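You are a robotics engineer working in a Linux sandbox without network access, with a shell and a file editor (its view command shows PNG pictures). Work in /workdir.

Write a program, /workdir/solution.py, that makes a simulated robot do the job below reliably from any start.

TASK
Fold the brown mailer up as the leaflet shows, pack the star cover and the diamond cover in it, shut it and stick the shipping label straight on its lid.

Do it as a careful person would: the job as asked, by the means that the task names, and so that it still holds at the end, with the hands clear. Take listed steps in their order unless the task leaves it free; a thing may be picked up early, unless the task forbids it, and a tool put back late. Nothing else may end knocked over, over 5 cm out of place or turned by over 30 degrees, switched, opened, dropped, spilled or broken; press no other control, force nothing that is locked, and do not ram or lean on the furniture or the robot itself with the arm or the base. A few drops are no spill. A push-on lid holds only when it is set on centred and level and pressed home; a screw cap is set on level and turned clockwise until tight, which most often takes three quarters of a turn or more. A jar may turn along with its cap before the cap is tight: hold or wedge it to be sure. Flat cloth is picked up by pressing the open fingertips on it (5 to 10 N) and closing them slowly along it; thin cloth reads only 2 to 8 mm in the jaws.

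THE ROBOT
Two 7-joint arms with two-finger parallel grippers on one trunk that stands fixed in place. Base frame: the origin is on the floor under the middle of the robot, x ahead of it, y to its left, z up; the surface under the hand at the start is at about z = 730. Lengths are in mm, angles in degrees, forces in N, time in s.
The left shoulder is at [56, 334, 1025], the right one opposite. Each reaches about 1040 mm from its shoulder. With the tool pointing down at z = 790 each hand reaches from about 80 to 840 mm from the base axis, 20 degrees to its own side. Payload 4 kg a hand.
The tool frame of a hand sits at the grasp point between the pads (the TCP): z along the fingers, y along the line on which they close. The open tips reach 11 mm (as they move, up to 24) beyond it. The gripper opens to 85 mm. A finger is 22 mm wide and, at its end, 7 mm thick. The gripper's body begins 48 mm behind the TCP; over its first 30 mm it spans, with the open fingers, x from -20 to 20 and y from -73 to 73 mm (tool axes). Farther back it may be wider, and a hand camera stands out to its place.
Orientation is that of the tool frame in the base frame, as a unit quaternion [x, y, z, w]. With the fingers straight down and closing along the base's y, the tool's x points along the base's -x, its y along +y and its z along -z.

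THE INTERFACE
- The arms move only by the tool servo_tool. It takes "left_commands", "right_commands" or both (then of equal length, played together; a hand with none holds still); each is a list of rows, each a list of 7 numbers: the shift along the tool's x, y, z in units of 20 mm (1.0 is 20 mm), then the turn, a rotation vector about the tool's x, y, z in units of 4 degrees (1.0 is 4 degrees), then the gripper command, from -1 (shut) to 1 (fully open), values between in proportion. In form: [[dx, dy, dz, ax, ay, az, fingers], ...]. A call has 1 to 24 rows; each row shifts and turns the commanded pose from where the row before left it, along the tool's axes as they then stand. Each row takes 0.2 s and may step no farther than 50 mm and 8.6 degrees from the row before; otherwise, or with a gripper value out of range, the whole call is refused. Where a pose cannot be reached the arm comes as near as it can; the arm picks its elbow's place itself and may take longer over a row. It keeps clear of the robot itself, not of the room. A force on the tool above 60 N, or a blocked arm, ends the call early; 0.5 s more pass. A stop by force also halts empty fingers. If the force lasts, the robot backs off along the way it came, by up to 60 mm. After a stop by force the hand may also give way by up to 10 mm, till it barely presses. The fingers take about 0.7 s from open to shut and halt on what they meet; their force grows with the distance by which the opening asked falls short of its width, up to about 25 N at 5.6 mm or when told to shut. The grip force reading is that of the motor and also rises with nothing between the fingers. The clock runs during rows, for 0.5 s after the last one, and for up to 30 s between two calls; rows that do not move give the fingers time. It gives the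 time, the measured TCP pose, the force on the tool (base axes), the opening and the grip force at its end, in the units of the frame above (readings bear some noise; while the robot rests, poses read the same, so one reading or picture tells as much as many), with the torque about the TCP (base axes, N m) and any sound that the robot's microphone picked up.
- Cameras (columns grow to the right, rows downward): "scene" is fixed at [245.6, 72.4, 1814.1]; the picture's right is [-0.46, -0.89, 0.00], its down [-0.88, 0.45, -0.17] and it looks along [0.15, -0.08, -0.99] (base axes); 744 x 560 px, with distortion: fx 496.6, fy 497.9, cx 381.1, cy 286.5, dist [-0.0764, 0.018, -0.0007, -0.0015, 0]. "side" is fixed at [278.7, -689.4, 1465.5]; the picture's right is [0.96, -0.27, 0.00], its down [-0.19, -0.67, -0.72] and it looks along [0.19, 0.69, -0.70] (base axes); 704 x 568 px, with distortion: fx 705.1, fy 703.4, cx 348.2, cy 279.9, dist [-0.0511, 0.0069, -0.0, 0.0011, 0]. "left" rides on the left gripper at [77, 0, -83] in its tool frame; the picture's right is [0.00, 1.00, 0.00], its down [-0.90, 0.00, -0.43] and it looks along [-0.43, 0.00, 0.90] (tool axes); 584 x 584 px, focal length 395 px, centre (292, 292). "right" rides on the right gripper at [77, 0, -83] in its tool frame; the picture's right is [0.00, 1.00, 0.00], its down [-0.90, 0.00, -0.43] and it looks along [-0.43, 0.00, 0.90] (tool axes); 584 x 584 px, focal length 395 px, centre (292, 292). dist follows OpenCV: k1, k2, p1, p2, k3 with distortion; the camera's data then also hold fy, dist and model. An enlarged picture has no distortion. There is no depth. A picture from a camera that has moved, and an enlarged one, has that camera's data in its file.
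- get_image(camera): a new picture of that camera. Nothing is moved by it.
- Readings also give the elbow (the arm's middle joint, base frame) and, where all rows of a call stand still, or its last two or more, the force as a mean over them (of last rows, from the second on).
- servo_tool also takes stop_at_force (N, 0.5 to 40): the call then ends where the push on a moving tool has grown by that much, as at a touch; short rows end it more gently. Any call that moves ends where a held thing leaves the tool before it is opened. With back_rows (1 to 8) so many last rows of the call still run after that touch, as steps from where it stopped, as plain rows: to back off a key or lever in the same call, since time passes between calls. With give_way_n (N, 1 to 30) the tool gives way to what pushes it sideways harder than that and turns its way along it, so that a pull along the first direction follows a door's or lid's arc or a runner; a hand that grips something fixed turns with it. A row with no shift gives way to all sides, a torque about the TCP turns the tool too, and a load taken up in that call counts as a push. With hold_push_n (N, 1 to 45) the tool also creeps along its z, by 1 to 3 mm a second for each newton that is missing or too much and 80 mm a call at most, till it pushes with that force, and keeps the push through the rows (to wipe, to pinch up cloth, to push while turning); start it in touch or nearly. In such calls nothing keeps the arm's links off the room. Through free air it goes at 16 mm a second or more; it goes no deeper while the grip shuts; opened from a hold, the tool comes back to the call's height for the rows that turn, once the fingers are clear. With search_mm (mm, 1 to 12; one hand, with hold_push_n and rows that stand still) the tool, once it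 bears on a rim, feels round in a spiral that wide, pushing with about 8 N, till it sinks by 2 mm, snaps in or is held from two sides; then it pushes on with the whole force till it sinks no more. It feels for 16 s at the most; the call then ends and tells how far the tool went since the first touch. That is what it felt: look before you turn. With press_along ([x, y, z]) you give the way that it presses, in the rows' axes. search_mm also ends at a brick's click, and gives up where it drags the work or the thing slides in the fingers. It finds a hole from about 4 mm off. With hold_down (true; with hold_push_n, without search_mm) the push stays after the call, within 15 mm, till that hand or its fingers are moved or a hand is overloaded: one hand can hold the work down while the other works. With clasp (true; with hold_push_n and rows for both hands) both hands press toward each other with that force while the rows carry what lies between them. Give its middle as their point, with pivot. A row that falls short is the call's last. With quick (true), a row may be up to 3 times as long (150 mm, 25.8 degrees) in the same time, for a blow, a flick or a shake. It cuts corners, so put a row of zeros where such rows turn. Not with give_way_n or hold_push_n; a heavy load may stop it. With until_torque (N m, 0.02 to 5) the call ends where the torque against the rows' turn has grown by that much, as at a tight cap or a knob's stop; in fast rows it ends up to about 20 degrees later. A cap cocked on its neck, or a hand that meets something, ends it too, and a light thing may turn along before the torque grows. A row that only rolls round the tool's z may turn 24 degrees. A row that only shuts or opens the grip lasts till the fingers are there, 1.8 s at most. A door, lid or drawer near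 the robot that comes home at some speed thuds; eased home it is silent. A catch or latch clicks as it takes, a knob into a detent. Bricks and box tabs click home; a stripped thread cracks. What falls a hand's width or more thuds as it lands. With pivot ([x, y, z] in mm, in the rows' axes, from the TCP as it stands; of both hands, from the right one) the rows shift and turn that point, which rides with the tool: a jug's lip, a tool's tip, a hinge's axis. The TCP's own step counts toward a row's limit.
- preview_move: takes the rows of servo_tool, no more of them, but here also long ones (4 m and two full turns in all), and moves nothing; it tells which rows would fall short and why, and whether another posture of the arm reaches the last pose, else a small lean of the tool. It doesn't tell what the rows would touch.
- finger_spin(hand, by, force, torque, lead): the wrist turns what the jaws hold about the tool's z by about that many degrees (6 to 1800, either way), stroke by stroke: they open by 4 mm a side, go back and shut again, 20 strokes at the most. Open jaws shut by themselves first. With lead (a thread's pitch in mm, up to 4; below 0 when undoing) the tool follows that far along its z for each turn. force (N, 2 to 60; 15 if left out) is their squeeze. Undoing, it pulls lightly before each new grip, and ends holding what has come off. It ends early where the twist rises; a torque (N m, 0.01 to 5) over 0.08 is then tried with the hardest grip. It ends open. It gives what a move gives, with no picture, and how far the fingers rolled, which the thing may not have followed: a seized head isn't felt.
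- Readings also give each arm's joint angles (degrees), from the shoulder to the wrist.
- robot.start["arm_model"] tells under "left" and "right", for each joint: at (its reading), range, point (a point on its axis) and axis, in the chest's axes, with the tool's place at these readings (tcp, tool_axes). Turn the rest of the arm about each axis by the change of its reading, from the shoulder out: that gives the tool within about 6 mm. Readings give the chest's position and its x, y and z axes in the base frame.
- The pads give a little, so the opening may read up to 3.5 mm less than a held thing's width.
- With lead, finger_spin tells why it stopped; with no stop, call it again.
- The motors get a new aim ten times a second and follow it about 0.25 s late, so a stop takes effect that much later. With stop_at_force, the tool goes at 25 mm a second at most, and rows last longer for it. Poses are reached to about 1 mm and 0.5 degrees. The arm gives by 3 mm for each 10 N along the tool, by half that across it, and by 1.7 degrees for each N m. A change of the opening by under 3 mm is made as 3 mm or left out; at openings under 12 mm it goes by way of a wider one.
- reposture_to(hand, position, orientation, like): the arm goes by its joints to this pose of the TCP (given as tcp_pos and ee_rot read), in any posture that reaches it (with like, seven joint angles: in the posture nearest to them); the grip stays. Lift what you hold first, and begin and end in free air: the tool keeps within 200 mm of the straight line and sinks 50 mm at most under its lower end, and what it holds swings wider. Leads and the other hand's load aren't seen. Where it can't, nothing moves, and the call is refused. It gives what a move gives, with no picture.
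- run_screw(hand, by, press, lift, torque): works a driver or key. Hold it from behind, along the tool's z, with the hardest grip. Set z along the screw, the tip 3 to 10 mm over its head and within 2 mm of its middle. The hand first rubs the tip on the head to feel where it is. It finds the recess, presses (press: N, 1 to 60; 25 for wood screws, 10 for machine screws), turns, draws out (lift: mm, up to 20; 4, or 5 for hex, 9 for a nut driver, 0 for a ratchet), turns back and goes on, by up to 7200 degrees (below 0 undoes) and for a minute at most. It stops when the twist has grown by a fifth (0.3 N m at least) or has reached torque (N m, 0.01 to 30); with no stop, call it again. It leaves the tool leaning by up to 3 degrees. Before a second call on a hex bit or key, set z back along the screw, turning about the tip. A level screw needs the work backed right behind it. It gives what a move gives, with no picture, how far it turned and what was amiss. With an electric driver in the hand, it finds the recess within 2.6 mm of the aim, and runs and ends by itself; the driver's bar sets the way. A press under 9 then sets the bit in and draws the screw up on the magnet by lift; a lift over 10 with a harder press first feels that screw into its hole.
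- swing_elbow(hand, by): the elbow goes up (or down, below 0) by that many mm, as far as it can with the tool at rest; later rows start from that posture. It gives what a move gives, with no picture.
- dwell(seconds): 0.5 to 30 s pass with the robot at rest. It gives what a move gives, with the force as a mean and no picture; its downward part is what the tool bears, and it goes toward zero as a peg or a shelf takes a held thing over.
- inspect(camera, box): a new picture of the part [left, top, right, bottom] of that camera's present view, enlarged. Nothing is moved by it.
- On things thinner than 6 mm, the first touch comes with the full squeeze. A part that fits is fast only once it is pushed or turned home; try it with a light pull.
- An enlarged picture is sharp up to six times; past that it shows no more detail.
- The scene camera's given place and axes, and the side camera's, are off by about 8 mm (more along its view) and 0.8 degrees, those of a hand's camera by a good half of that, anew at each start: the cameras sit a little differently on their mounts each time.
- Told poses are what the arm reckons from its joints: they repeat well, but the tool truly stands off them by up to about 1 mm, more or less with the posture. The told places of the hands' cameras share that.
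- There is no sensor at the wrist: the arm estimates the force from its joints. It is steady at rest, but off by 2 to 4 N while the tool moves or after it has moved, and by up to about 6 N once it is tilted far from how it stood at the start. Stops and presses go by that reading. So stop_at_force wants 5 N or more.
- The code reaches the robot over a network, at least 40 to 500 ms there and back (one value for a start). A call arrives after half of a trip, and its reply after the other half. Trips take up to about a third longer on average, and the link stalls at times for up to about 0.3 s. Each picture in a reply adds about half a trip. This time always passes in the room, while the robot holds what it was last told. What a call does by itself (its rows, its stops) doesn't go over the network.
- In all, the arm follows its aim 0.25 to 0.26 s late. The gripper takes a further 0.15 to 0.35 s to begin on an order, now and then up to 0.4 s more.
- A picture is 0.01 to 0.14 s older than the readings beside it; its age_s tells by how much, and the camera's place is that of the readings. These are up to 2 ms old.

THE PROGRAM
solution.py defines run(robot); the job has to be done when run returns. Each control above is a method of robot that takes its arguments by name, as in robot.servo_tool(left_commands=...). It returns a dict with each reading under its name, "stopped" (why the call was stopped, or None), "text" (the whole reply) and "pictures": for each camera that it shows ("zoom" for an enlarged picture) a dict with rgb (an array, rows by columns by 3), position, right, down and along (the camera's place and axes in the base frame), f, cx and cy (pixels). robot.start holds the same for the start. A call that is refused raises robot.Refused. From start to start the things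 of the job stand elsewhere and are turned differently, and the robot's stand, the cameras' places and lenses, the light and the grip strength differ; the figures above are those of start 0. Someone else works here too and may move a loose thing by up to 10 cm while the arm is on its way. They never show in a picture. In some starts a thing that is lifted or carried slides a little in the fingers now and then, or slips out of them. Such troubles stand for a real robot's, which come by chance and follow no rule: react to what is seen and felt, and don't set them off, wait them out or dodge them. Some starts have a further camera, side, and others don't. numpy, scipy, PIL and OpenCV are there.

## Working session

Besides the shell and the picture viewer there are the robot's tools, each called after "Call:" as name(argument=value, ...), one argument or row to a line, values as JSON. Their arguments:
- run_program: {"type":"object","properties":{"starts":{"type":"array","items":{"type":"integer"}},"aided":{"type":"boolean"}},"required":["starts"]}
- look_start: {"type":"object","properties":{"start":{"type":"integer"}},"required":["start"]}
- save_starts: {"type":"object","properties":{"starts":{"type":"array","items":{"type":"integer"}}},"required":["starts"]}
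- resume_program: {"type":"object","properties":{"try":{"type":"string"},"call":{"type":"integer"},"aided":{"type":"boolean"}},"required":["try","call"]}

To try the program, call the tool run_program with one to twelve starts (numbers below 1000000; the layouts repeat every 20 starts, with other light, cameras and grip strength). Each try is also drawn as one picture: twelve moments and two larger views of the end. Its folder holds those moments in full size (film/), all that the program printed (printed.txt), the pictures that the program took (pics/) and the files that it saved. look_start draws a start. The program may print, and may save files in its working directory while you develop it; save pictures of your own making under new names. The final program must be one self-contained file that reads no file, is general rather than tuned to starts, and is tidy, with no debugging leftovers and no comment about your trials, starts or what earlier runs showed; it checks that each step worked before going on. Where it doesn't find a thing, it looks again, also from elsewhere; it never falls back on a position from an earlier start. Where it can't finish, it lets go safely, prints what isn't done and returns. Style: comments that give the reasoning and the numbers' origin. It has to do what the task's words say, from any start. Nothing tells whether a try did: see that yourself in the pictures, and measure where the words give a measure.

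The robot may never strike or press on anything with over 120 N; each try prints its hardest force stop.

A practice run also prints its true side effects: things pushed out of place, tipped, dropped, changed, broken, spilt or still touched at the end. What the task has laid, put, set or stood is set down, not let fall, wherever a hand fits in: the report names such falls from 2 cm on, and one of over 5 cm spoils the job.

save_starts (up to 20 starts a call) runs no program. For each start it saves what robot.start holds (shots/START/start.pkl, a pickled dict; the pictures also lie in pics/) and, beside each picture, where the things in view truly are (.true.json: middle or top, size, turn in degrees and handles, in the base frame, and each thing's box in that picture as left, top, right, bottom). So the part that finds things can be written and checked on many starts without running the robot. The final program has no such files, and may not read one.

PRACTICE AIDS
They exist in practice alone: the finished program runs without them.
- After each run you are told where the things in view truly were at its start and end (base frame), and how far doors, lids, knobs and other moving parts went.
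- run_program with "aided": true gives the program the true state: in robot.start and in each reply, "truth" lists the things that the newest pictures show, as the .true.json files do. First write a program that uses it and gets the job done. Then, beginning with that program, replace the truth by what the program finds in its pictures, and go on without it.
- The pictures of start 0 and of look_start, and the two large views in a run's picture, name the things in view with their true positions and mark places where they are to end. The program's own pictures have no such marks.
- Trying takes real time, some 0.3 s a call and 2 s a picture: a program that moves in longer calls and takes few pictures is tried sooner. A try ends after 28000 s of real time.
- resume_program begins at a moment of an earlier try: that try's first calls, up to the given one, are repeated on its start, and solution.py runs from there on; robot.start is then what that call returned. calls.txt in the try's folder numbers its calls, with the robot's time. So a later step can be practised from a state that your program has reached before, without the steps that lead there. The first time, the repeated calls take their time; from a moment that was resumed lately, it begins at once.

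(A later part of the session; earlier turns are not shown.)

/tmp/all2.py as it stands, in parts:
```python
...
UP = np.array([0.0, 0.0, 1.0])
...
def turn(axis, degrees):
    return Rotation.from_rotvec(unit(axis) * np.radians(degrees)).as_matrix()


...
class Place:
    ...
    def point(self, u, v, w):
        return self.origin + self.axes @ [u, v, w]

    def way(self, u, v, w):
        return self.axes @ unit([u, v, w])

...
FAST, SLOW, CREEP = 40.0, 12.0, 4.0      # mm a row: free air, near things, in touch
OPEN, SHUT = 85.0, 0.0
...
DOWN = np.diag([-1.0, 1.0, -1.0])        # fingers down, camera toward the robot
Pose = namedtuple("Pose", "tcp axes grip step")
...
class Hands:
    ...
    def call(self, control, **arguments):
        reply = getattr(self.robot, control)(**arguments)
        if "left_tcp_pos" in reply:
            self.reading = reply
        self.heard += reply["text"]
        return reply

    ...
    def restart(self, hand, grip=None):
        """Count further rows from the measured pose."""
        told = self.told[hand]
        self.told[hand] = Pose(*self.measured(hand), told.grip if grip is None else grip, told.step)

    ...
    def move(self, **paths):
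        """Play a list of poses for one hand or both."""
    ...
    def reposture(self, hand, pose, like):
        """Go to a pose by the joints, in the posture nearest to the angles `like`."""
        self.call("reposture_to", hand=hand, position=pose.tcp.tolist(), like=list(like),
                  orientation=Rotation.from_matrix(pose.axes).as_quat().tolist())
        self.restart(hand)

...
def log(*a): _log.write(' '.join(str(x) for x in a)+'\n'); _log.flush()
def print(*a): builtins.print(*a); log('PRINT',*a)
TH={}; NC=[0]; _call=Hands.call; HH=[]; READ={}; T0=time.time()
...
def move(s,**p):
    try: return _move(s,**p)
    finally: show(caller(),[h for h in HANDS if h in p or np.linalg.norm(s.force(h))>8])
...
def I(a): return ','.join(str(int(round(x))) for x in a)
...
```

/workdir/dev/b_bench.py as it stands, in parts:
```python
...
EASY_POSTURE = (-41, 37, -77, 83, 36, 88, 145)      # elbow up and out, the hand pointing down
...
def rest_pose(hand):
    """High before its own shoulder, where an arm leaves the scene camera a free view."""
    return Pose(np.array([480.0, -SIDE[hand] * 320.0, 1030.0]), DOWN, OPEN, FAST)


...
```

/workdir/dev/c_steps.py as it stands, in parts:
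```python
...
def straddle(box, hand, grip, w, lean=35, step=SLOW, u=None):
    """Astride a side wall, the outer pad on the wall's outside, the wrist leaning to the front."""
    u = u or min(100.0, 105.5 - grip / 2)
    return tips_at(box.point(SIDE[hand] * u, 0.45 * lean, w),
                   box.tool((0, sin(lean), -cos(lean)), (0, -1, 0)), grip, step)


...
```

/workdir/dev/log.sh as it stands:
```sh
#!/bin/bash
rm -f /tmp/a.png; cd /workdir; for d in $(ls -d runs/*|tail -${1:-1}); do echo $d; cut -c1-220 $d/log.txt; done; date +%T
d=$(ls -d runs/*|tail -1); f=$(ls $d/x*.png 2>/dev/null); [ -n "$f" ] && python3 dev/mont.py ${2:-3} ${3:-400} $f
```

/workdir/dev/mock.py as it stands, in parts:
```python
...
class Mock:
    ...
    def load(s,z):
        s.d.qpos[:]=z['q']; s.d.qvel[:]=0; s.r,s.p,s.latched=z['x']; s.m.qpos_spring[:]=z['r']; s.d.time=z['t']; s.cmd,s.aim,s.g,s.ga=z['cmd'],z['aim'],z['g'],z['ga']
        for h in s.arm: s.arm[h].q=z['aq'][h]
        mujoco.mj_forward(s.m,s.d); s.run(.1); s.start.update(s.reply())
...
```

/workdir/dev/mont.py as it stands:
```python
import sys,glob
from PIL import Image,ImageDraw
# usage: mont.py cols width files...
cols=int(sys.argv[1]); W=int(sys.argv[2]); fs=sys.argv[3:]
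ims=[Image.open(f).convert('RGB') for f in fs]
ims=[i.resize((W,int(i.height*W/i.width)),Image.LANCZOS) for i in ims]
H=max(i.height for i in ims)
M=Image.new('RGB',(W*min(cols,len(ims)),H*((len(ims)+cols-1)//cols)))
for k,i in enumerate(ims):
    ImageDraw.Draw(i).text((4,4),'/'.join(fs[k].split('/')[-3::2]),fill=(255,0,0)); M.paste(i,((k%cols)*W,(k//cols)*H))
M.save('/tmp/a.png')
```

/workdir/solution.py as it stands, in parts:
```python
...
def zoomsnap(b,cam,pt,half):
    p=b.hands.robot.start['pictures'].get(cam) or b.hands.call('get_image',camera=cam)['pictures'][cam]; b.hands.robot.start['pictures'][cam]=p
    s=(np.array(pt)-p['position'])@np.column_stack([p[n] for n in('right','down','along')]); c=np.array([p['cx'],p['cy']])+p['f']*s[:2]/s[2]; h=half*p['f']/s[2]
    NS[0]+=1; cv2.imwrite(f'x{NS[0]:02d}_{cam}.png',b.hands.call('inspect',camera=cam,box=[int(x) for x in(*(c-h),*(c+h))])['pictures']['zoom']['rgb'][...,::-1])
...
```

```bash
cd /workdir/dev; ./log.sh 1 3 450; cd ..; awk '/=== shut the lid/{c++} c>=1' runs/043_start12/log.txt | cut -c1-200; for s in 3 7; do awk '/=== shut the lid/{c++} c>=1' runs/043_start$s/log.txt | cut -c1-200; done
```

```text
runs/045_start4
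[101 227s] x:4 r:d-1,0,1 F0,-2,4 w20.1 fw=91 lbe=91 lfe=90 low=5 rbe=90 rfe=90 riw=97 row=89 rwt=73 M=(508,-159,740)-91 S=(533,123,748)-91 D=(535,213,748)-91 L=(520,-502,814)-91 
     [0.12, 0.31, 0.46] 1.1
[102 228s] x:5 r:d-1,1,2 F-1,0,8 w16.5 riw=100 
     [0.02, 0.43, 0.21] 5.3
[103 230s] x:6 r:d-1,0,3 F0,0,11 w9.3 riw=111 rwt=69 M=(507,-159,740)-91 
     [-0.19, 0.56, -0.04] 23.1
[104 230s] x:8 r:d-1,0,7 F-2,-2,17 w9.3  
     [-0.15, 1.4, 0.24] 23.0
[105 231s] x:8 r:d-1,0,11 F-3,-3,26 w9.3  
     [-0.11, 1.45, 0.35] 23.0
[106 232s] x:8 r:d-1,0,15 F-6,-5,34 w9.3  
     [-0.11, -0.1, 0.23] 23.3
[107 233s] x:8 r:d-1,0,19 F-7,-5,42 w9.3  
     [-0.15, -0.04, 0.16] 22.9
[108 235s] x:9 r:d-1,-1,20 F-5,-8,47 w14.4 riw=109 
     [0.26, 1.7, 0.67] 0.0
22:34:27
=== shut the lid 
[243 454s] approach:4 r:d-1,0,1 F-3,-1,0 w40.0  
   SEE 246 ag 1.00 err [0.2 1.1] -0.2 lfe=84/90
[248 462s] shut_lid:32 r:d-1,1,2 F-2,1,4 w21.9 l=25 tf=69 
[249 468s] shut_lid:33 l:d0,1,0 F-1,-1,-2 w0.0  
[250 470s] shut_lid:37 r:d-2,2,3 F-5,3,3 w69.2 l=34 rw=87 tf=88 M=(494,90,740)-92 S=(492,88,751)-2 D=(495,87,770)0 
[251 472s] shut_lid:40 l:d4,2,0 F7,-1,-1 w0.0 r:d-4,2,6 F-11,-4,12 w53.2 l=28 rw=85 tf=110 M=(492,90,740)-92 S=(490,88,751)-2 D=(493,88,770)0 
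[252 474s] shut_lid:42 r:d-6,3,6 F-12,-1,9 w50.3 lw=88 l=48 rw=88 
[253 478s] shut_lid:45 l:d25,3,-3 F25,1,-5 w0.0 r:d-11,6,10 F-23,-2,18 w68.0 l=88 tf=31 M=(497,91,762)-92t22 S=(500,89,772)-2t22 D=(509,89,789)0t22 
[255 484s] shut_lid:49 l:d9,5,-4 F18,0,-7 w0.0 r:d-12,5,2 F-22,0,7 w65.3 l=90 tf=5 M=(516,103,755)-87t8 S=(516,100,766)4t8 D=(522,99,784)5t8 
  stopped: row 5 (right hand): the held thing left the tool; the commanded 
[257 487s] shut_lid:50 l:d0,0,0 F-2,-1,-1 w0.0 r:d0,0,0 F-5,0,2 w59.7 l=56 tf=22 M=(546,114,740)-78 S=(543,111,751)12 D=(546,112,770)14 
[258 490s] stand_back:4 l:d0,1,0 F-2,-1,0 w0.0 r:d0,0,1 F-1,3,1 w59.7  
   SEE 261 ag 0.00 err [-53.4 -11.1] -0.0 l=14 tf=90
[263 491s] stand_back:4 l:d1,0,-1 F-1,-2,-2 w0.0 r:d0,0,0 F-1,2,0 w59.7  
   SEE 266 ag 1.00 err [1.  0.6] -0.7 l=55 tf=21
PRINT Trying to shut the lid: the lid stands at 55 degrees
[267 496s] let_go:7 l:d0,0,0 F-2,0,-1 w13.9 r:d0,0,0 F-1,2,-1 w74.5  
=== shut the lid again
[268 497s] stand_back:4 l:d0,-1,0 F-2,-1,-1 w13.9 r:d0,0,0 F-1,2,0 w74.5  
   SEE 271 ag 1.00 err [1.2 0.7] -0.7 l=55 tf=21 lw=83/88
[272 502s] approach:4 r:d0,0,0 F-2,-2,2 w40.5  
   SEE 275 ag 0.99 err [1.1 0.7] -0.6 lw=83/88
  ! 276 right hand out of reach, : row 13 (row 13: joint 4 at its end ; short by 9.0 mm and 0.0 degrees)
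[277 510s] shut_lid:32 r:d0,1,-1 F-2,-1,4 w22.4  
[278 513s] shut_lid:33 l:d1,0,-1 F-2,0,-1 w0.0  
[279 516s] shut_lid:37 r:d-1,0,0 F-2,-1,2 w64.8 l=60 
[280 518s] shut_lid:40 l:d1,0,-1 F-2,-1,-2 w0.0 r:d0,0,0 F-3,-1,1 w41.7 l=67 M=(544,114,740)-78 S=(541,111,751)13 D=(544,111,770)14 
[281 520s] shut_lid:42 r:d0,0,1 F-2,-2,2 w41.7 l=88 D=(543,111,770)14 
[282 523s] shut_lid:45 r:d4,1,7 F0,0,11 w61.5 tf=20 M=(542,113,740)-78 S=(539,111,751)13 D=(541,111,770)15 
[284 530s] shut_lid:49 l:d0,0,-2 F-2,-2,-1 w0.0 r:d3,1,7 F0,0,11 w61.5 tf=18 
[285 532s] shut_lid:50 l:d0,0,-2 F-2,-2,0 w0.0 r:d-1,1,0 F-2,0,1 w60.0 l=56 
[286 534s] stand_back:4 l:d0,0,0 F0,-1,-2 w0.0 r:d-1,0,-1 F0,2,0 w60.0  
   SEE 289 ag 1.00 err [0.1 1.2] -0.2 l=55 tf=17 lw=82/88
PRINT Trying to shut the lid: the lid stands at 55 degrees
[290 538s] let_go:7 l:d0,0,-1 F-2,0,-1 w13.9 r:d0,0,0 F0,5,0 w74.0  
PRINT Not done: shut the lid, peel off the label, stick on the label
=== shut the lid 
[231 445s] approach:4 r:d0,1,-1 F2,0,0 w40.1  
   SEE 234 ag 1.00 err [-0.4  0.6] -0.6 lfe=84/90 lbe=84/90
[236 454s] shut_lid:32 r:d-1,0,1 F1,-2,4 w22.1 l=26 tf=67 
[237 458s] shut_lid:33 l:d0,0,0 F-4,-2,0 w0.0  
[238 461s] shut_lid:37 r:d-2,0,1 F0,1,4 w68.0 l=43 tf=78 M=(493,-14,740)-91 S=(490,-15,751)-1 D=(493,-15,770)-2 
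  stopped: row 7 (right hand): the held thing left the tool; the commanded 
[240 464s] shut_lid:40 l:d2,1,1 F0,-2,0 w0.0 r:d0,1,0 F-2,1,3 w42.8 tf=122 M=(489,-14,740)-91 S=(486,-14,751)-1 D=(489,-14,770)-2 
[241 466s] shut_lid:42 r:d1,0,0 F1,0,4 w42.5 l=64 tf=126 M=(487,-14,740)-91 S=(485,-15,751)-1 D=(488,-15,770)-2 
[242 469s] shut_lid:45 r:d4,0,4 F4,0,9 w61.2 fw=89 l=91 rw=89 tf=88 M=(485,-15,740)-91 S=(483,-15,751)-1 D=(486,-15,770)-2 
[244 476s] shut_lid:49 l:d-1,-1,0 F-4,-2,2 w0.0 r:d4,0,4 F4,0,8 w61.2 M=(484,-15,740)-91 
[245 478s] shut_lid:50 l:d-1,1,0 F-4,-2,0 w0.0 r:d1,-1,0 F1,0,0 w59.5  
[246 481s] stand_back:4 l:d-1,0,0 F-2,-1,-2 w0.0 r:d0,0,-1 F-3,3,1 w59.5  
   SEE 249 ag 0.99 err [0.5 0.9] -0.5 l=85 tf=90
--- step 12 ends at call 249, real 1225s q -60,94,-100,101,46,64,57 -63,73,-74,101,12,52,90
=== peel off the label 
[250 486s] find_label:4 r:d1,1,0 F1,1,0 w85.3  
   SEE 251 label ag 0.66 doubt [0.4 0.4 0.6] err [-0.8  1.3 -0.4]
  reposture 252 right
[253 493s] peel_label:5 r:d0,0,0 F-2,5,0 w24.5  
   SEE 254 label ag 0.89 doubt [0.3 0.3 0.4] err [-3.7  0.1 -0.5]
[255 496s] peel_label:10 r:d0,1,0 F1,6,1 w0.3  
[256 499s] peel_label:12 r:d1,1,0 F0,7,-1 w0.3 L=(472,-365,819)-90t9 
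[257 502s] peel_label:17 r:d0,1,0 F-2,5,0 w0.3 L=(465,-365,873)-85t33 
--- step 13 ends at call 257, real 1260s q -60,94,-100,101,46,64,57 -66,64,-16,102,-47,84,54
=== stick on the label 
[258 505s] approach:4 r:d1,1,-1 F-3,3,0 w0.3 L=(478,-25,871)-86t33 
   SEE 261 ag 0.90 err [0.5 0.8] -0.5
[262 507s] stick_label:18 r:d0,0,-1 F-3,4,0 w0.3 L=(491,-27,846)-85t37 
[263 510s] stick_label:19 r:d1,1,-1 F-1,3,0 w0.3 L=(488,-25,821)-90t16 
[264 513s] stick_label:20 l:d-1,0,6 F-4,1,12 w0.0 L=(486,-26,820)-87t23 
[265 515s] stick_label:21 l:d-1,0,7 F-4,1,11 w0.0 r:d1,1,-1 F-1,4,0 w13.9 L=(486,-26,822)-88t19 
[266 519s] stick_label:22 l:d-1,0,6 F-4,1,13 w0.0 r:d0,0,0 F-2,5,0 w13.9 M=(485,-15,740)-91 L=(485,-26,813)-90t14 
[271 544s] stick_label:29 l:d0,1,-1 F-2,-1,0 w0.0 S=(484,-15,751)-1 L=(484,-27,803)-91t2 
[272 549s] stand_back:4 l:d0,0,0 F-2,-2,-1 w0.0 r:d1,1,-1 F-2,4,0 w13.9  
   SEE 275 ag 0.99 err [-0.2  0.8] -0.5
--- step 14 ends at call 275, real 1366s q -60,94,-99,102,45,63,57 -52,54,-44,102,-25,57,124
PRINT The mailer is folded, packed, shut and labelled.
=== shut the lid 
[232 499s] approach:4 r:d1,-1,-1 F0,-1,-2 w39.9  
   SEE 235 ag 0.99 err [-0.5  1. ] -0.3
[237 509s] shut_lid:32 r:d0,-1,2 F3,0,0 w22.1 l=26 tf=64 
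[238 514s] shut_lid:33 l:d0,1,0 F2,0,2 w0.0  
[239 516s] shut_lid:37 r:d-2,0,3 F-3,1,6 w65.9 l=39 tf=85 M=(507,12,740)-91 S=(504,15,751)-1 D=(507,14,770)-1 
[240 518s] shut_lid:40 l:d1,1,0 F6,-1,5 w0.0 r:d-1,-1,2 F-3,-1,3 w44.1 l=48 tf=132 M=(502,12,740)-90 S=(499,15,751)-1 D=(502,14,770)0 
[241 521s] shut_lid:42 r:d-2,-1,2 F-2,0,1 w45.1 lw=89 l=68 
[242 524s] shut_lid:45 r:d0,-1,2 F1,1,5 w62.4 fw=89 l=85 tf=94 M=(501,12,740)-90 S=(498,15,751)0 D=(501,16,770)-1 
[244 532s] shut_lid:49 l:d-1,0,0 F2,0,2 w0.0  
[245 534s] shut_lid:50 l:d0,0,0 F2,0,2 w0.0 r:d-1,-2,1 F0,-1,0 w60.1  
[246 537s] stand_back:4 l:d-1,1,0 F3,-2,2 w0.0 r:d-1,-1,0 F0,0,-1 w60.5  
   SEE 249 ag 1.00 err [-1.4  0.9] 0.1 l=86 tf=90
--- step 12 ends at call 249, real 1261s q -62,92,-98,97,42,66,63 -60,78,-80,100,21,52,79
=== peel off the label 
[250 542s] find_label:4 r:d1,0,0 F0,1,-1 w85.3  
   SEE 251 label ag 0.62 doubt [0.4 0.3 0.6] err [-0.4  0.8 -0.1]
  reposture 252 right
[253 552s] peel_label:5 r:d0,0,0 F1,1,-2 w24.4  
   SEE 254 label ag 0.64 doubt [0.3 0.3 0.5] err [-1.5  1.3 -0.3]
[255 556s] peel_label:10 r:d0,0,0 F0,3,-4 w0.4 L=(578,-336,814)-90t2 
[256 559s] peel_label:12 r:d0,1,1 F1,2,-3 w0.4 L=(578,-336,820)-90t11 
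[257 562s] peel_label:17 r:d0,0,1 F0,0,-3 w0.4 L=(571,-337,875)-85t33 
--- step 13 ends at call 257, real 1301s q -61,92,-98,97,42,66,63 -49,65,-9,91,-61,89,50
=== stick on the label 
[258 566s] approach:4 r:d2,0,1 F0,0,-3 w0.4 L=(495,2,874)-85t34 
   SEE 261 ag 0.91 err [-1.3  0.8] 0.1
[262 570s] stick_label:18 r:d1,1,1 F0,0,-3 w0.4 L=(507,2,849)-84t37 
[263 573s] stick_label:19 r:d2,1,2 F1,-2,0 w0.4 M=(500,12,740)-90 S=(498,15,751)-1 L=(503,3,823)-89t19 
[264 577s] stick_label:20 l:d0,-2,7 F-2,0,12 w0.0 l=91 tf=88 M=(500,13,740)-90 L=(502,4,822)-83t27 
[265 579s] stick_label:21 l:d0,-2,7 F-2,0,12 w0.0 r:d1,1,2 F0,0,-2 w14.1 L=(502,4,824)-87t17 
[266 584s] stick_label:22 l:d0,-2,7 F-2,-1,13 w0.0 r:d1,2,2 F1,1,-2 w14.1 L=(500,3,811)-88t11 
[271 610s] stick_label:29 l:d0,0,0 F1,1,1 w0.0 M=(500,12,740)-90 L=(500,2,803)-90t2 
[272 615s] stand_back:4 l:d0,-1,1 F2,0,2 w0.0 r:d1,1,1 F1,1,-1 w14.1  
   SEE 275 ag 1.00 err [-0.5  1.4] -0.1 lbe=84/90
--- step 14 ends at call 275, real 1428s q -62,92,-97,98,41,65,63 -38,48,-26,101,-41,62,135
PRINT The mailer is folded, packed, shut and labelled.
```

```bash
cd /workdir/dev
cat > x1.py <<'E'
def x(b):
    H=b.hands; hand='right'; box=b.box
    def T(t): log('    ',t,H.reading['right_wrist_torque'],*[TH['right '+n]['now'] for n in('outer wall','wall top','inner wall')])
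    def cant(w,a,grip=14):
        p=straddle(box,hand,grip,13,step=CREEP); c=box.point(100,0,30); R=turn(box.way(0,-1,0),a)
        return Pose(c+R@(p.tcp-c)+(w-13)*UP,R@p.axes,grip,CREEP)
    H.told['right']=straddle(box,hand,30,27)
    H.move(right=[straddle(box, hand, 25, 20),straddle(box, hand, 20, 16),cant(15,0),cant(15,0)]); T(0)
    for w,a in ((8,0),(8,2),(8,4),(8,5),(8,6),(8,7),(8,8),(8,10),(2,10),(-4,10),(-4,8),(-4,6),(-4,3)):
        H.move(right=[cant(w,a)]); T((w,a))
    zoomsnap(b,'side',box.point(100,0,50),90)
E
./gx.sh x1.py 043_start4 4 99
```

```text
(no output)
```

Call:
resume_program(
  try="043_start4",
  call=99,
  aided=true,
)

```text
start 4: the program ran to its end; ended at 243 s after 18 calls; force stops 0; side effects: po box left front ear is still touched; po box left back ear is still touched; po box right side is still touched; po box right roll is still touched; picture: runs/046_start4/film.png
truly, at the start (base frame, mm): brown mailer middle [499.0, -167.0, 740.0], turned -91.0 degrees; star cover middle [533.0, 123.0, 748.0], turned -91.0 degrees; brown mailer inside top [503.0, -167.0, 742.0], turned -91.0 degrees; diamond cover middle [534.0, 213.0, 748.0], turned -91.0 degrees; shipping label middle [519.0, -502.0, 814.0], turned -91.0 degrees; brown mailer right inner wall middle [497.0, -371.0, 740.0], turned to 0.0 degrees (shut 90.0, open 0.0); brown mailer right wall top middle [497.0, -336.0, 740.0], turned to 0.0 degrees (shut 90.0, open 0.0); label feeder middle [556.0, -502.0, 776.0], turned -91.0 degrees; brown mailer right outer wall middle [498.0, -301.0, 740.0], turned to -0.0 degrees (shut 90.0, open 0.0); brown mailer left inner wall middle [502.0, 38.0, 740.0], turned to 0.0 degrees (shut 90.0, open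 0.0); brown mailer left wall top middle [501.0, 3.0, 740.0], turned to 0.0 degrees (shut 90.0, open 0.0); brown mailer right front ear middle [410.0, -291.0, 740.0], turned to -0.0 degrees (shut 90.0, open 0.0); brown mailer left outer wall middle [501.0, -32.0, 740.0], turned to -0.0 degrees (shut 90.0, open 0.0); brown mailer left front ear middle [413.0, -40.0, 740.0], turned to -0.0 degrees (shut 90.0, open 0.0); brown mailer right back ear middle [585.0, -293.0, 740.0], turned to 0.0 degrees (shut 90.0, open 0.0); brown mailer left back ear middle [589.0, -42.0, 740.0], turned to 0.0 degrees (shut 90.0, open 0.0)
truly, at the end (base frame, mm): brown mailer middle [508.0, -158.0, 740.0], turned -91.0 degrees; star cover middle [533.0, 123.0, 748.0], turned -91.0 degrees; brown mailer inside top [512.0, -158.0, 742.0], turned -91.0 degrees; diamond cover middle [535.0, 213.0, 748.0], turned -91.0 degrees; shipping label middle [520.0, -502.0, 814.0], turned -91.0 degrees; brown mailer right inner wall middle [506.0, -255.0, 772.0], turned to 86.2 degrees (shut 90.0, open 0.0); brown mailer right outer wall middle [506.0, -261.0, 772.0], turned to 90.4 degrees (shut 90.0, open 0.0); brown mailer left front ear middle [479.0, -58.0, 770.0], turned to 91.2 degrees (shut 90.0, open 0.0); brown mailer right front ear middle [474.0, -257.0, 770.0], turned to 90.0 degrees (shut 90.0, open 0.0); brown mailer right wall top middle [506.0, -258.0, 803.0], turned to 94.1 degrees (shut 90.0, open 0.0); brown mailer left back ear middle [541.0, -60.0, 770.0], turned to 91.4 degrees (shut 90.0, open 0.0); brown mailer left outer wall middle [511.0, -23.0, 743.0], turned to 5.0 degrees (shut 90.0, open 0.0); brown mailer left wall top middle [512.0, 11.0, 746.0], turned to 0.9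 degrees (shut 90.0, open 0.0); brown mailer left inner wall middle [512.0, 45.0, 750.0], turned to 1.0 degrees (shut 90.0, open 0.0); brown mailer front wall middle [451.0, -157.0, 772.0], turned to 91.2 degrees (shut 90.0, open 0.0); brown mailer back wall middle [565.0, -160.0, 772.0], turned to 91.2 degrees (shut 90.0, open 0.0)
truly, parts that move: brown mailer right inner wall turns from 90 (shut) to 0 (open) degrees: 0 at the start, 0 to 109.4 on the way, 86.2 at the end; brown mailer right wall top turns from 90 (shut) to 0 (open) degrees: 0 at the start, 0 to 94.1 on the way, 94.1 at the end; brown mailer right outer wall turns from 90 (shut) to 0 (open) degrees: -0 at the start, -0 to 90.5 on the way, 90.4 at the end; brown mailer left inner wall turns from 90 (shut) to 0 (open) degrees: 0 at the start, 0 to 1.1 on the way, 1 at the end; brown mailer left wall top turns from 90 (shut) to 0 (open) degrees: 0 at the start, 0 to 0.9 on the way, 0.9 at the end; brown mailer right front ear turns from 90 (shut) to 0 (open) degrees: -0 at the start, -0 to 92.4 on the way, 90 at the end; brown mailer left outer wall turns from 90 (shut) to 0 (open) degrees: -0 at the start, -0 to 5 on the way, 5 at the end; brown mailer left front ear turns from 90 (shut) to 0 (open) degrees: -0 at the start, -0 to 91.2 on the way, 91.2 at the end
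```

```bash
cd /workdir/dev; ./log.sh 1 3 450
```

```text
runs/046_start4
[101 228s] x:7 r:d0,2,5 F-2,0,10 w16.8 fw=91 lbe=90 lfe=90 low=5 rbe=90 rfe=90 riw=98 row=89 rwt=74 M=(508,-159,740)-91 S=(533,123,748)-91 D=(535,213,748)-91 L=(520,-502,814)-91 
     0 [0.07, 0.16, 0.23] 89.3 74.0 97.9
[102 229s] x:9 r:d1,2,8 F-2,-1,16 w16.8  
     (8, 0) [0.29, 0.12, 0.2] 89.3 73.8 98.3
[103 230s] x:9 r:d1,3,8 F-1,0,15 w17.1 riw=101 rwt=72 
     (8, 2) [0.41, 0.66, 0.32] 90.4 71.5 100.7
[104 230s] x:9 r:d1,3,7 F-1,-2,15 w17.7  
     (8, 4) [0.85, 0.69, 0.84] 90.4 71.0 101.6
[105 231s] x:9 r:d0,2,7 F0,-3,16 w17.1 rbe=92 rfe=92 riw=104 rwt=70 
     (8, 5) [0.82, 0.95, 0.94] 90.4 70.1 103.6
[106 232s] x:9 r:d0,2,7 F-1,-4,15 w17.7  
     (8, 6) [0.94, 0.11, 0.84] 90.5 69.8 104.3
[107 233s] x:9 r:d0,1,7 F-1,-4,15 w17.7 riw=106 
     (8, 7) [0.87, 0.27, 0.81] 90.5 69.2 105.7
[108 234s] x:9 r:d0,1,7 F-1,-4,13 w17.7 riw=108 
     (8, 8) [0.89, 0.05, 0.94] 90.5 68.6 107.6
[109 235s] x:9 r:d0,-1,7 F-2,-7,14 w17.7  
     (8, 10) [1.05, 0.77, 1.26] 90.4 68.7 109.4
[110 236s] x:9 r:d0,-1,12 F-4,-7,26 w18.0 rbe=90 rfe=90 riw=105 rwt=75 
     (2, 10) [0.51, 0.51, 0.86] 90.4 75.0 105.2
  ! 111 heard: click, click
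[111 237s] x:9 r:d0,-1,18 F-6,-8,37 w18.9 riw=101 rwt=80 
     (-4, 10) [0.47, 0.95, 0.88] 90.4 79.5 100.8
[112 238s] x:9 r:d0,-1,17 F-7,-8,38 w18.0  
     (-4, 8) [0.05, 1.16, 0.57] 90.4 79.5 100.4
  stopped: row 1 (right hand): the held thing left the tool; the commanded 
[114 242s] x:9 r:d0,0,16 F-7,-8,38 w14.4 riw=86 rwt=94 M=(508,-158,740)-91 
     (-4, 6) [0.26, 1.15, 0.43] 90.4 94.1 86.3
[115 243s] x:9 r:d0,1,16 F-4,-6,38 w14.7  
     (-4, 3) [0.07, 1.29, 0.42] 90.4 94.1 86.2
22:38:38
```

```bash
cd /workdir; echo "## 2"; cut -c1-230 runs/043_start2/log.txt | sed -n 9,30p; echo "## 5"; awk '/=== fold the left ears/{exit} {print}' runs/043_start5/log.txt | grep -v stand_back | cut -c1-190 | head -48; echo "## 12"; grep -E 'SEE|!|stopped|PRINT|===' runs/043_start12/log.txt | cut -c1-150 | head -18;  echo "## 7"; grep -E '!|PRINT' runs/043_start7/log.txt | cut -c1-190
```

```text
## 2
   SEE 17 board ag 0.93 doubt [0.1 0.1 0. ] err [434.2  10.9 -90.2]
[18 34s] stand_back:4 l:d0,0,0 F-1,2,-5 w0.0 r:d0,0,-1 F-3,1,3 w0.0  
   SEE 21 ag 0.96 err [0.8 0.9] -0.2
--- step 1 ends at call 21, real 47s q -77,65,-71,123,5,44,100 -75,66,-73,126,7,40,96
=== fold the front and back walls 
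[22 41s] slide_blank:15 l:d0,0,-1 F0,0,0 w0.0 r:d0,-1,0 F-2,1,0 w0.0 M=(317,11,740)-90 
[23 44s] stand_back:4 l:d1,0,0 F-2,0,-4 w0.0 r:d0,0,1 F-5,1,3 w0.0  
   SEE 26 ag 0.97 err [0.9 0.3] -0.3
  ! 27 right hand out of reach, : row 4 (row 4: joint 4 at its end ; short by 24.0 mm and 4.0 degrees)
[27 49s] approach:4 l:d0,0,0 F-2,0,-2 w50.0 r:d0,0,0 F-2,1,1 w64.4  
PRINT Trying to fold the front and back walls: right hand out of reach, approached as far as the arm can: row 4 (row 4: joint 4 at its end (1 is at the shoulder); short by 24.0 mm and 4.0 degrees)
[28 52s] let_go:7 l:d0,0,0 F-3,0,-4 w64.0 r:d1,0,1 F-2,3,1 w78.4  
=== fold the front and back walls again
[29 54s] stand_back:4 l:d1,-1,0 F-2,0,-4 w64.0 r:d1,1,0 F-5,1,2 w78.4  
   SEE 32 ag 0.95 err [0.7 0.2] -0.3 fw=0 bw=0 l=0
  ! 33 right hand out of reach, : row 3 (row 3: joint 4 at its end ; short by 23.0 mm and 4.0 degrees)
[33 58s] approach:4 l:d0,0,0 F-2,2,-4 w50.0 r:d0,0,0 F-2,2,1 w64.4  
PRINT Trying to fold the front and back walls: right hand out of reach, approached as far as the arm can: row 3 (row 3: joint 4 at its end (1 is at the shoulder); short by 23.0 mm and 4.0 degrees)
[34 62s] let_go:7 l:d0,0,1 F-1,0,-2 w64.0 r:d0,0,1 F-2,0,2 w78.4  
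PRINT Not done: fold the front and back walls, fold the left ears, fold the right ears, fold the right side, fold the left side, fold the left wing, fold the right wing, fold the tuck flap, pack the first cover, pack the second co
## 5
=== find the blank 
  reposture 1 left
  reposture 2 right
[4 10s] survey:14 l:d1,1,0 F-1,1,0 w0.0 r:d0,1,-1 F0,0,0 w0.0 M=(545,-111,740)145 S=(482,147,748)-90 D=(483,237,748)-90 L=(471,-478,814)-90 B=(535,-143,734)-90 
[8 18s] survey:14 l:d1,0,-1 F-1,1,0 w0.0 r:d0,1,-1 F0,0,-1 w0.0  
[11 23s] survey:14 l:d1,1,0 F-2,3,1 w0.0 r:d0,1,-1 F2,1,-2 w0.0 Fe=(508,-478,776)-90 
[14 26s] survey:17 l:d0,1,0 F-1,4,0 w0.0 r:d0,1,-1 F3,3,-2 w0.0  
   SEE 17 calib ag 0.94 err [-0. -1.]
   SEE 17 board ag 0.94 doubt [0.1 0.1 0. ] err [-0.3 -0.  -0.6]
   SEE 21 ag 0.95 err [ 0.2 -1.2] 0.0
--- step 1 ends at call 21, real 40s q -45,74,-76,95,17,43,78 -61,73,-68,79,7,71,99
=== fold the front and back walls 
[23 42s] slide_blank:15 l:d0,1,0 F-1,1,0 w0.0 r:d0,-1,0 F0,0,-1 w0.0 M=(549,-97,740)168 
   SEE 27 ag 0.08 err [ 0.7 -5.1] -20.3
   SEE 32 ag 0.95 err [ 0.7 -1.1] -0.4
[34 62s] slide_blank:15 l:d-1,0,-1 F-1,1,0 w0.0 r:d-1,0,0 F2,1,-2 w0.0 M=(554,-96,740)-177 
   SEE 38 ag 0.08 err [-2.9  0.2] -13.9
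   SEE 43 ag 0.95 err [-0.1 -0.7] -0.4
[45 83s] slide_blank:15 l:d-1,0,0 F-1,1,1 w0.0 r:d-1,-1,0 F1,0,-2 w0.0 M=(557,-98,740)-163 
   SEE 49 ag 0.09 err [-1.4  1.3] -13.7
   SEE 54 ag 0.94 err [ 0.2 -1.4] 0.3
[56 104s] slide_blank:15 l:d0,0,1 F-2,2,1 w0.0 r:d0,-1,1 F2,0,0 w0.0 M=(541,-106,740)-142 
   SEE 60 ag 0.09 err [7.4 5.6] -17.7
   SEE 65 ag 0.95 err [ 0.1 -0.7] -0.1
[67 124s] slide_blank:15 l:d0,-1,-1 F-1,2,0 w0.0 r:d-1,0,0 F2,0,-2 w0.0 M=(510,-125,740)-114 
   SEE 71 ag 0.07 err [31.  27.6] -26.1
   SEE 76 ag 0.95 err [ 0.4 -0.8] 0.1
[78 143s] slide_blank:15 l:d-1,0,1 F-2,1,1 w0.0 r:d0,-1,0 F1,0,-1 w0.0 M=(446,-134,740)-103 
   SEE 82 ag 0.05 err [49.7 10.8] -12.4
   SEE 87 ag 0.96 err [ 0.4 -0.5] 0.1
[89 160s] slide_blank:15 l:d0,0,0 F-2,0,0 w0.0 r:d0,0,-1 F0,0,-1 w0.0 M=(429,-137,740)-98 
   SEE 93 ag 0.97 err [ 0.8 -0.9] -0.1
[94 172s] slide_blank:15 l:d0,0,0 F-2,1,0 w0.0 r:d0,0,1 F2,0,0 w0.0 M=(423,-139,740)-94 
   SEE 98 ag 0.97 err [-0.  -0.7] -0.7
[99 182s] slide_blank:15 l:d0,1,-1 F-1,0,0 w0.0 r:d0,1,0 F1,1,-1 w0.0 M=(420,-140,740)-93 
   SEE 103 ag 0.97 err [ 0.4 -0.4] -0.3
PRINT Trying to fold the front and back walls: the blank does not slide to the board's edge
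[104 191s] let_go:7 l:d-1,0,0 F-1,3,-1 w14.1 r:d0,1,0 F2,3,-2 w14.1  
=== fold the front and back walls again
   SEE 108 ag 0.97 err [ 0.5 -0.4] -0.3 fw=0 bw=0 l=0
[109 199s] slide_blank:15 l:d0,0,0 F-1,1,0 w0.0 r:d0,-1,0 F0,0,-1 w0.0 M=(419,-140,740)-93 
   SEE 113 ag 0.97 err [ 0.6 -0.7] 0.2
[114 208s] approach:4 l:d-1,0,-1 F-1,3,0 w49.9 r:d1,0,-2 F1,-1,0 w64.8  
   SEE 117 ag 0.91 err [ 0.7 -0.3] 0.2
[118 212s] raise_front_wall:17 l:d0,0,9 F-4,6,18 w52.0 r:d0,-1,-1 F1,-1,-1 w64.8  
[119 216s] raise_front_wall:18 l:d1,0,9 F-3,4,17 w51.5 r:d-2,0,-1 F-4,0,0 w65.9 fw=72 M=(421,-141,740)-92 
[120 220s] raise_front_wall:20 l:d1,0,9 F-3,4,17 w51.5 r:d1,0,-1 F0,-2,1 w3.2 fw=74 
  stopped: row 4 (left hand): the held thing left the tool; the commanded p
## 12
=== find the blank 
   SEE 17 calib ag 0.95 err [0.3 1.3]
   SEE 17 board ag 0.91 doubt [0.1 0.1 0. ] err [ 0.1  0.7 -0.4]
   SEE 21 ag 0.97 err [0.4 1.2] -0.4
=== fold the front and back walls 
   SEE 26 ag 0.97 err [1.  0.8] -0.4
   SEE 30 ag 0.90 err [1.  1.1] -0.5
  stopped: row 4 (left hand): the held thing left the tool; the commanded p
   SEE 53 ag 0.77 err [0.5 0.1] -0.1 fw=82 bw=83 l=-24 lw=0/-12 rbe=0/-23
=== fold the left ears 
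   SEE 57 ag 0.78 err [0.1 0.8] -0.2 lw=0/-12 rbe=0/-23
   SEE 65 ag 0.77 err [0.5 0.1] -0.0 lw=0/-12 rbe=0/-23
   SEE 69 ag 0.78 err [-0.4  0.7] -0.3 lw=0/-12 rbe=0/-23
  stopped: row 4 (right hand): the held thing left the tool; the commanded 
   SEE 82 ag 0.78 err [0.7 0.5] -0.3 lfe=87 lbe=90 lw=0/-12 rbe=0/-23
=== fold the right ears 
   SEE 86 ag 0.76 err [2.1 0. ] -0.6 lw=0/-12
  stopped: row 4 (left hand): the held thing left the tool; the commanded p
## 7
  ! 102 heard: click, click
  ! 123 heard: click, click
PRINT The mailer is folded, packed, shut and labelled.
```

```bash
cd /workdir/dev; cat ik1.py | head -20; grep -n -i -E "reach|shoulder|245" mock.py | cut -c1-260; python3 - <<'E'
import pickle,numpy as np,json,glob
np.set_printoptions(precision=1,suppress=True,linewidth=200)
for s in range(20):
    d=pickle.load(open(f'/workdir/shots/{s}/start.pkl','rb')) if glob.glob(f'/workdir/shots/{s}/start.pkl') else None
    t={x['name']:x for f in glob.glob(f'/workdir/shots/{s}/pics/*.true.json') for x in (lambda j:j if isinstance(j,list) else j.get('things',[]))(json.load(open(f)))}
    print(s,d['chest position'],np.array(t['brown mailer']['centre']),round(t['brown mailer']['yaw']))
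m=d['arm_model']['right']
print(m)
print({k:v['size'] for k,v in t.items() if 'wing' in k or 'ear' in k})
E
```

```text
import sys,pickle; from mock import *
G={'MOCK':True}; exec(''.join(open(f).read() for f in('a_base.py','c_steps.py')),G); globals().update({k:v for k,v in G.items() if k[0]!='_' and k not in('Arm',)})
np.set_printoptions(precision=0,suppress=True,linewidth=200)
for cs in(-1,1):
  G['CAMSIDE']=cs
  for s in (2,3,4,7,12):
    st=pickle.load(open(f'/workdir/shots/{s}/start.pkl','rb')); th,O,yaw=layout(s); B=Place(O,yaw)
    a=Arm(st['arm_model']['right'],np.array(st['chest position']))
    if s==2 and cs==-1: print(st['arm_model']['right']['range'])
    L=B.shifted(335,24,75); W=B.shifted(-14+18,np.clip(480-O[0],-60,50),66)
    last=Pose(a.tcp,a.R0,0,40); out=[]
    for p in [label_pinch(L,0,shift=(0,0,80),out=50),label_pinch(L,0,out=40),label_pinch(L,0),label_pinch(L,30,shift=(0,0,90)),label_pinch(W,30,shift=(0,0,90)),label_pinch(W,40,shift=(0,0,20))]:
        b=lean_and_roll('right',last.axes); e=lean_and_roll('right',p.axes); worst=0
        for f in np.linspace(0,1,25):
            a.q,ep,er=a.ik(last.tcp+(p.tcp-last.tcp)*f,tool_axes('right',b+(e-b)*f)); worst=max(worst,ep,er)
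        last=p; out.append(f'{np.degrees(a.q)} {worst:.0f}')
    print(cs,s,out[1],out[2],out[4],out[5])
0 [-0.0, -0.2, 1024.8] [464.  -7. 740.] -44
1 [0.1, -0.1, 1024.7] [497.  68. 740.] -90
2 [-0.1, -0.2, 1024.7] [349.   9. 740.] -90
3 [0.0, 0.1, 1024.7] [447. -30. 740.] -90
4 [-0.0, -0.0, 1024.8] [ 499. -167.  740.] -91
5 [0.2, 0.1, 1024.9] [ 545. -111.  740.] 145
6 [-0.1, -0.0, 1024.8] [ 451. -106.  740.] -90
7 [-0.2, -0.0, 1024.8] [554.  -1. 740.] -90
8 [-0.1, 0.1, 1024.8] [444. -65. 740.] -90
9 [0.1, 0.0, 1024.8] [ 493. -130.  740.] -90
10 [-0.0, 0.0, 1024.7] [444. -40. 740.] -90
11 [0.1, -0.0, 1024.7] [443. -80. 740.] -90
12 [-0.1, -0.1, 1024.6] [395.  74. 740.] -90
13 [0.1, 0.0, 1024.7] [397. -23. 740.] -89
14 [0.1, -0.1, 1024.9] [394.   6. 740.] -89
15 [0.1, -0.1, 1024.9] [441.  15. 740.] -90
16 [0.0, -0.0, 1024.8] [539. -26. 740.] -90
17 [0.2, -0.2, 1024.9] [409.  63. 740.] -113
18 [-0.1, -0.1, 1024.8] [392. -45. 740.] -90
19 [-0.0, 0.0, 1024.7] [390.  37. 740.] -90
{'at': [-1.83, 33.82, -40.58, 78.15, 21.8, 75.76, 140.9], 'range': [[-175.0, 175.0], [-126.0, 126.0], [-175.0, 175.0], [2.0, 145.0], [-175.0, 175.0], [-117.0, 117.0], [-175.0, 175.0]], 'point': [[60.0, -330.0, -128.4], [59.8, -335.4, 0.0], [176.7, -345.5, 174.8], [290.4, -344.3, 351.9], [443.8, -211.6, 303.5], [523.4, -146.5, 277.7], [523.4, -145.8, 110.3]], 'axis': [[0.0, 0.0, 1.0], [0.0319, 0.9995, 0.0], [-0.5563, 0.0178, -0.8308], [-0.5159, 0.7764, 0.3621], [-0.7518, -0.613, 0.2431], [-0.6315, 0.7753, 0.0019], [-0.0011, -0.0034, 1.0]], 'slides': [False, False, False, False, False, False, False], 'tcp': [523.6, -145.3, -31.8], 'tool_axes': [[-1.0, -0.0011, -0.0011], [-0.0011, 1.0, 0.0034], [0.0011, 0.0034, -1.0]]}Traceback (most recent call last):
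  File "<stdin>", line 9, in <module>
KeyError: 'size'
```

```bash
cd /workdir/dev; cat > x1.py <<'E'
def x(b):
    H=b.hands; R=H.robot
    H.reposture('right',rest_pose('right'),EASY_POSTURE)
    def go(xs):
        t=H.reading['time_s']; r=H.call('servo_tool',right_commands=[[d/20,0,0,0,0,0,1] for d in xs]); log(xs,'dt %.1f'%(r['time_s']-t),r['right_tcp_pos'],r['stopped'],I(r['right_joint angles']))
    for far in(5,15,40):
        H.restart('right'); H.move(right=[Pose(np.array([640.,-334,1030]),DOWN,OPEN,FAST)])
        go([-40,-43,-far,far,43,40]); go([0]); go([1])
    H.restart('right'); H.move(right=[Pose(np.array([640.,-334,1030]),DOWN,OPEN,FAST)])
    go([-40,-43,-5,-5,-5,-5,5,5,5,5,43,40])
    H.restart('right'); H.move(right=[Pose(np.array([640.,-334,1030]),DOWN,OPEN,FAST)])
    go([-40,-43,-15]); go([15,43,40])
E
./gx.sh x1.py
```

```text
(no output)
```

Call:
run_program(
  starts=[2],
  aided=true,
)

```text
start 2: the program ran to its end; ended at 37 s after 18 calls; force stops 0; side effects: none; picture: runs/047_start2/film.png
truly, at the start (base frame, mm): brown mailer middle [349.0, 9.0, 740.0], turned -90.0 degrees; star cover middle [379.0, 299.0, 748.0], turned -90.0 degrees; brown mailer inside top [353.0, 9.0, 742.0], turned -90.0 degrees; diamond cover middle [379.0, 389.0, 748.0], turned -90.0 degrees; shipping label middle [373.0, -326.0, 814.0], turned -90.0 degrees; brown mailer left inner wall middle [349.0, 213.0, 740.0], turned to 0.0 degrees (shut 90.0, open 0.0); brown mailer left back ear middle [437.0, 135.0, 740.0], turned to 0.0 degrees (shut 90.0, open 0.0); brown mailer left wall top middle [349.0, 179.0, 740.0], turned to 0.0 degrees (shut 90.0, open 0.0); brown mailer left lid wing middle [526.0, 125.0, 740.0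], turned to 0.0 degrees (shut 90.0, open 0.0); brown mailer left outer wall middle [349.0, 144.0, 740.0], turned to -0.0 degrees (shut 90.0, open 0.0); brown mailer right back ear middle [437.0, -116.0, 740.0], turned to 0.0 degrees (shut 90.0, open 0.0); brown mailer right lid wing middle [526.0, -106.0, 740.0], turned to 0.0 degrees (shut 90.0, open 0.0); brown mailer right outer wall middle [349.0, -126.0, 740.0], turned to -0.0 degrees (shut 90.0, open 0.0); brown mailer right wall top middle [349.0, -161.0, 740.0], turned to 0.0 degrees (shut 90.0, open 0.0); brown mailer back wall middle [438.0, 9.0, 740.0], turned to -0.0 degrees (shut 90.0, open 0.0); brown mailer right inner wall middle [349.0, -195.0, 740.0], turned to 0.0 degrees (shut 90.0, open 0.0)
truly, at the end (base frame, mm): brown mailer middle [349.0, 9.0, 740.0], turned -90.0 degrees; star cover middle [379.0, 299.0, 748.0], turned -90.0 degrees; brown mailer inside top [353.0, 9.0, 742.0], turned -90.0 degrees; diamond cover middle [379.0, 389.0, 748.0], turned -90.0 degrees; shipping label middle [373.0, -326.0, 814.0], turned -90.0 degrees; brown mailer left inner wall middle [349.0, 213.0, 740.0], turned to 0.0 degrees (shut 90.0, open 0.0); brown mailer left back ear middle [437.0, 135.0, 740.0], turned to 0.0 degrees (shut 90.0, open 0.0); label feeder middle [410.0, -326.0, 776.0], turned -90.0 degrees; brown mailer left wall top middle [349.0, 179.0, 740.0], turned to 0.0 degrees (shut 90.0, open 0.0); brown mailer left lid wing middle [526.0, 125.0, 740.0], turned to 0.0 degrees (shut 90.0, open 0.0); brown mailer left outer wall middle [349.0, 144.0, 740.0], turned to -0.0 degrees (shut 90.0, open 0.0); brown mailer right lid wing middle [526.0, -106.0, 740.0], turned to 0.0 degrees (shut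 90.0, open 0.0); brown mailer left front ear middle [261.0, 135.0, 740.0], turned to -0.0 degrees (shut 90.0, open 0.0); brown mailer back wall middle [438.0, 9.0, 740.0], turned to -0.0 degrees (shut 90.0, open 0.0); brown mailer lid middle [525.0, 9.0, 740.0], turned to -0.0 degrees (shut 90.0, open 0.0); white work board middle [434.0, 9.0, 734.0], turned -90.0 degrees
truly, parts that move: brown mailer left inner wall turns from 90 (shut) to 0 (open) degrees: 0 at the start, 0 to 0 on the way, 0 at the end; brown mailer left back ear turns from 90 (shut) to 0 (open) degrees: 0 at the start, 0 to 0 on the way, 0 at the end; brown mailer left wall top turns from 90 (shut) to 0 (open) degrees: 0 at the start, 0 to 0 on the way, 0 at the end; brown mailer left lid wing turns from 90 (shut) to 0 (open) degrees: 0 at the start, 0 to 0 on the way, 0 at the end; brown mailer left outer wall turns from 90 (shut) to 0 (open) degrees: -0 at the start, -0 to -0 on the way, -0 at the end; brown mailer right back ear turns from 90 (shut) to 0 (open) degrees: 0 at the start, 0 to 0 on the way, 0 at the end; brown mailer right lid wing turns from 90 (shut) to 0 (open) degrees: 0 at the start, 0 to 0 on the way, 0 at the end; brown mailer right outer wall turns from 90 (shut) to 0 (open) degrees: -0 at the start, -0 to -0 on the way, -0 at the end
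```

```bash
cd /workdir/dev; ./log.sh 1 | grep -v '^\[[0-9]* [0-9]*s\]'
```

```text
runs/047_start2
  reposture 1 right
  ! 3 right hand out of reach, : row 3 (row 3: joint 7 at its end ; short by 5.0 mm and 0.0 degrees)
[-40, -43, -5, 5, 43, 40] dt 3.6 [722.5, -333.8, 1029.7] None -4,65,-87,9,84,114,174
[0] dt 1.0 [722.5, -333.9, 1029.6] None -4,65,-87,9,83,114,174
[1] dt 1.1 [721.9, -333.6, 1029.8] None -4,65,-88,10,83,114,173
  ! 7 right hand out of reach, : row 3 (row 3: joint 7 at its end ; short by 14.0 mm and 0.0 degrees)
[-40, -43, -15, 15, 43, 40] dt 3.0 [721.8, -334.1, 1030.0] None -2,66,-89,7,86,114,175
[0] dt 1.1 [721.8, -334.0, 1029.8] None -2,66,-89,6,86,114,175
[1] dt 1.0 [720.4, -334.0, 1029.9] None -4,66,-90,9,86,114,174
  ! 11 right hand out of reach, : row 3 (row 3: joint 7 at its end ; short by 40.0 mm and 0.0 degrees)
[-40, -43, -40, 40, 43, 40] dt 2.8 [723.0, -333.8, 1029.3] None -3,65,-76,6,73,113,176
[0] dt 1.1 [722.8, -334.1, 1030.1] None -2,65,-76,6,73,114,176
[1] dt 1.0 [721.7, -333.6, 1030.2] None -3,65,-76,8,73,113,175
  ! 15 right hand out of reach, : row 3 (row 3: joint 7 at its end ; short by 5.0 mm and 0.0 degrees)
[-40, -43, -5, -5, -5, -5, 5, 5, 5, 5, 43, 40] dt 2.2 [723.9, -334.0, 1029.4] None -2,65,-75,5,73,113,176
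  ! 17 right hand out of reach, : row 3 (row 3: joint 7 at its end ; short by 14.0 mm and 0.0 degrees)
[-40, -43, -15] dt 2.4 [723.8, -333.9, 1029.3] None -2,65,-79,5,76,114,176
[15, 43, 40] dt 1.8 [625.2, -334.6, 1029.2] None -27,59,-90,57,64,106,147
23:00:52
```

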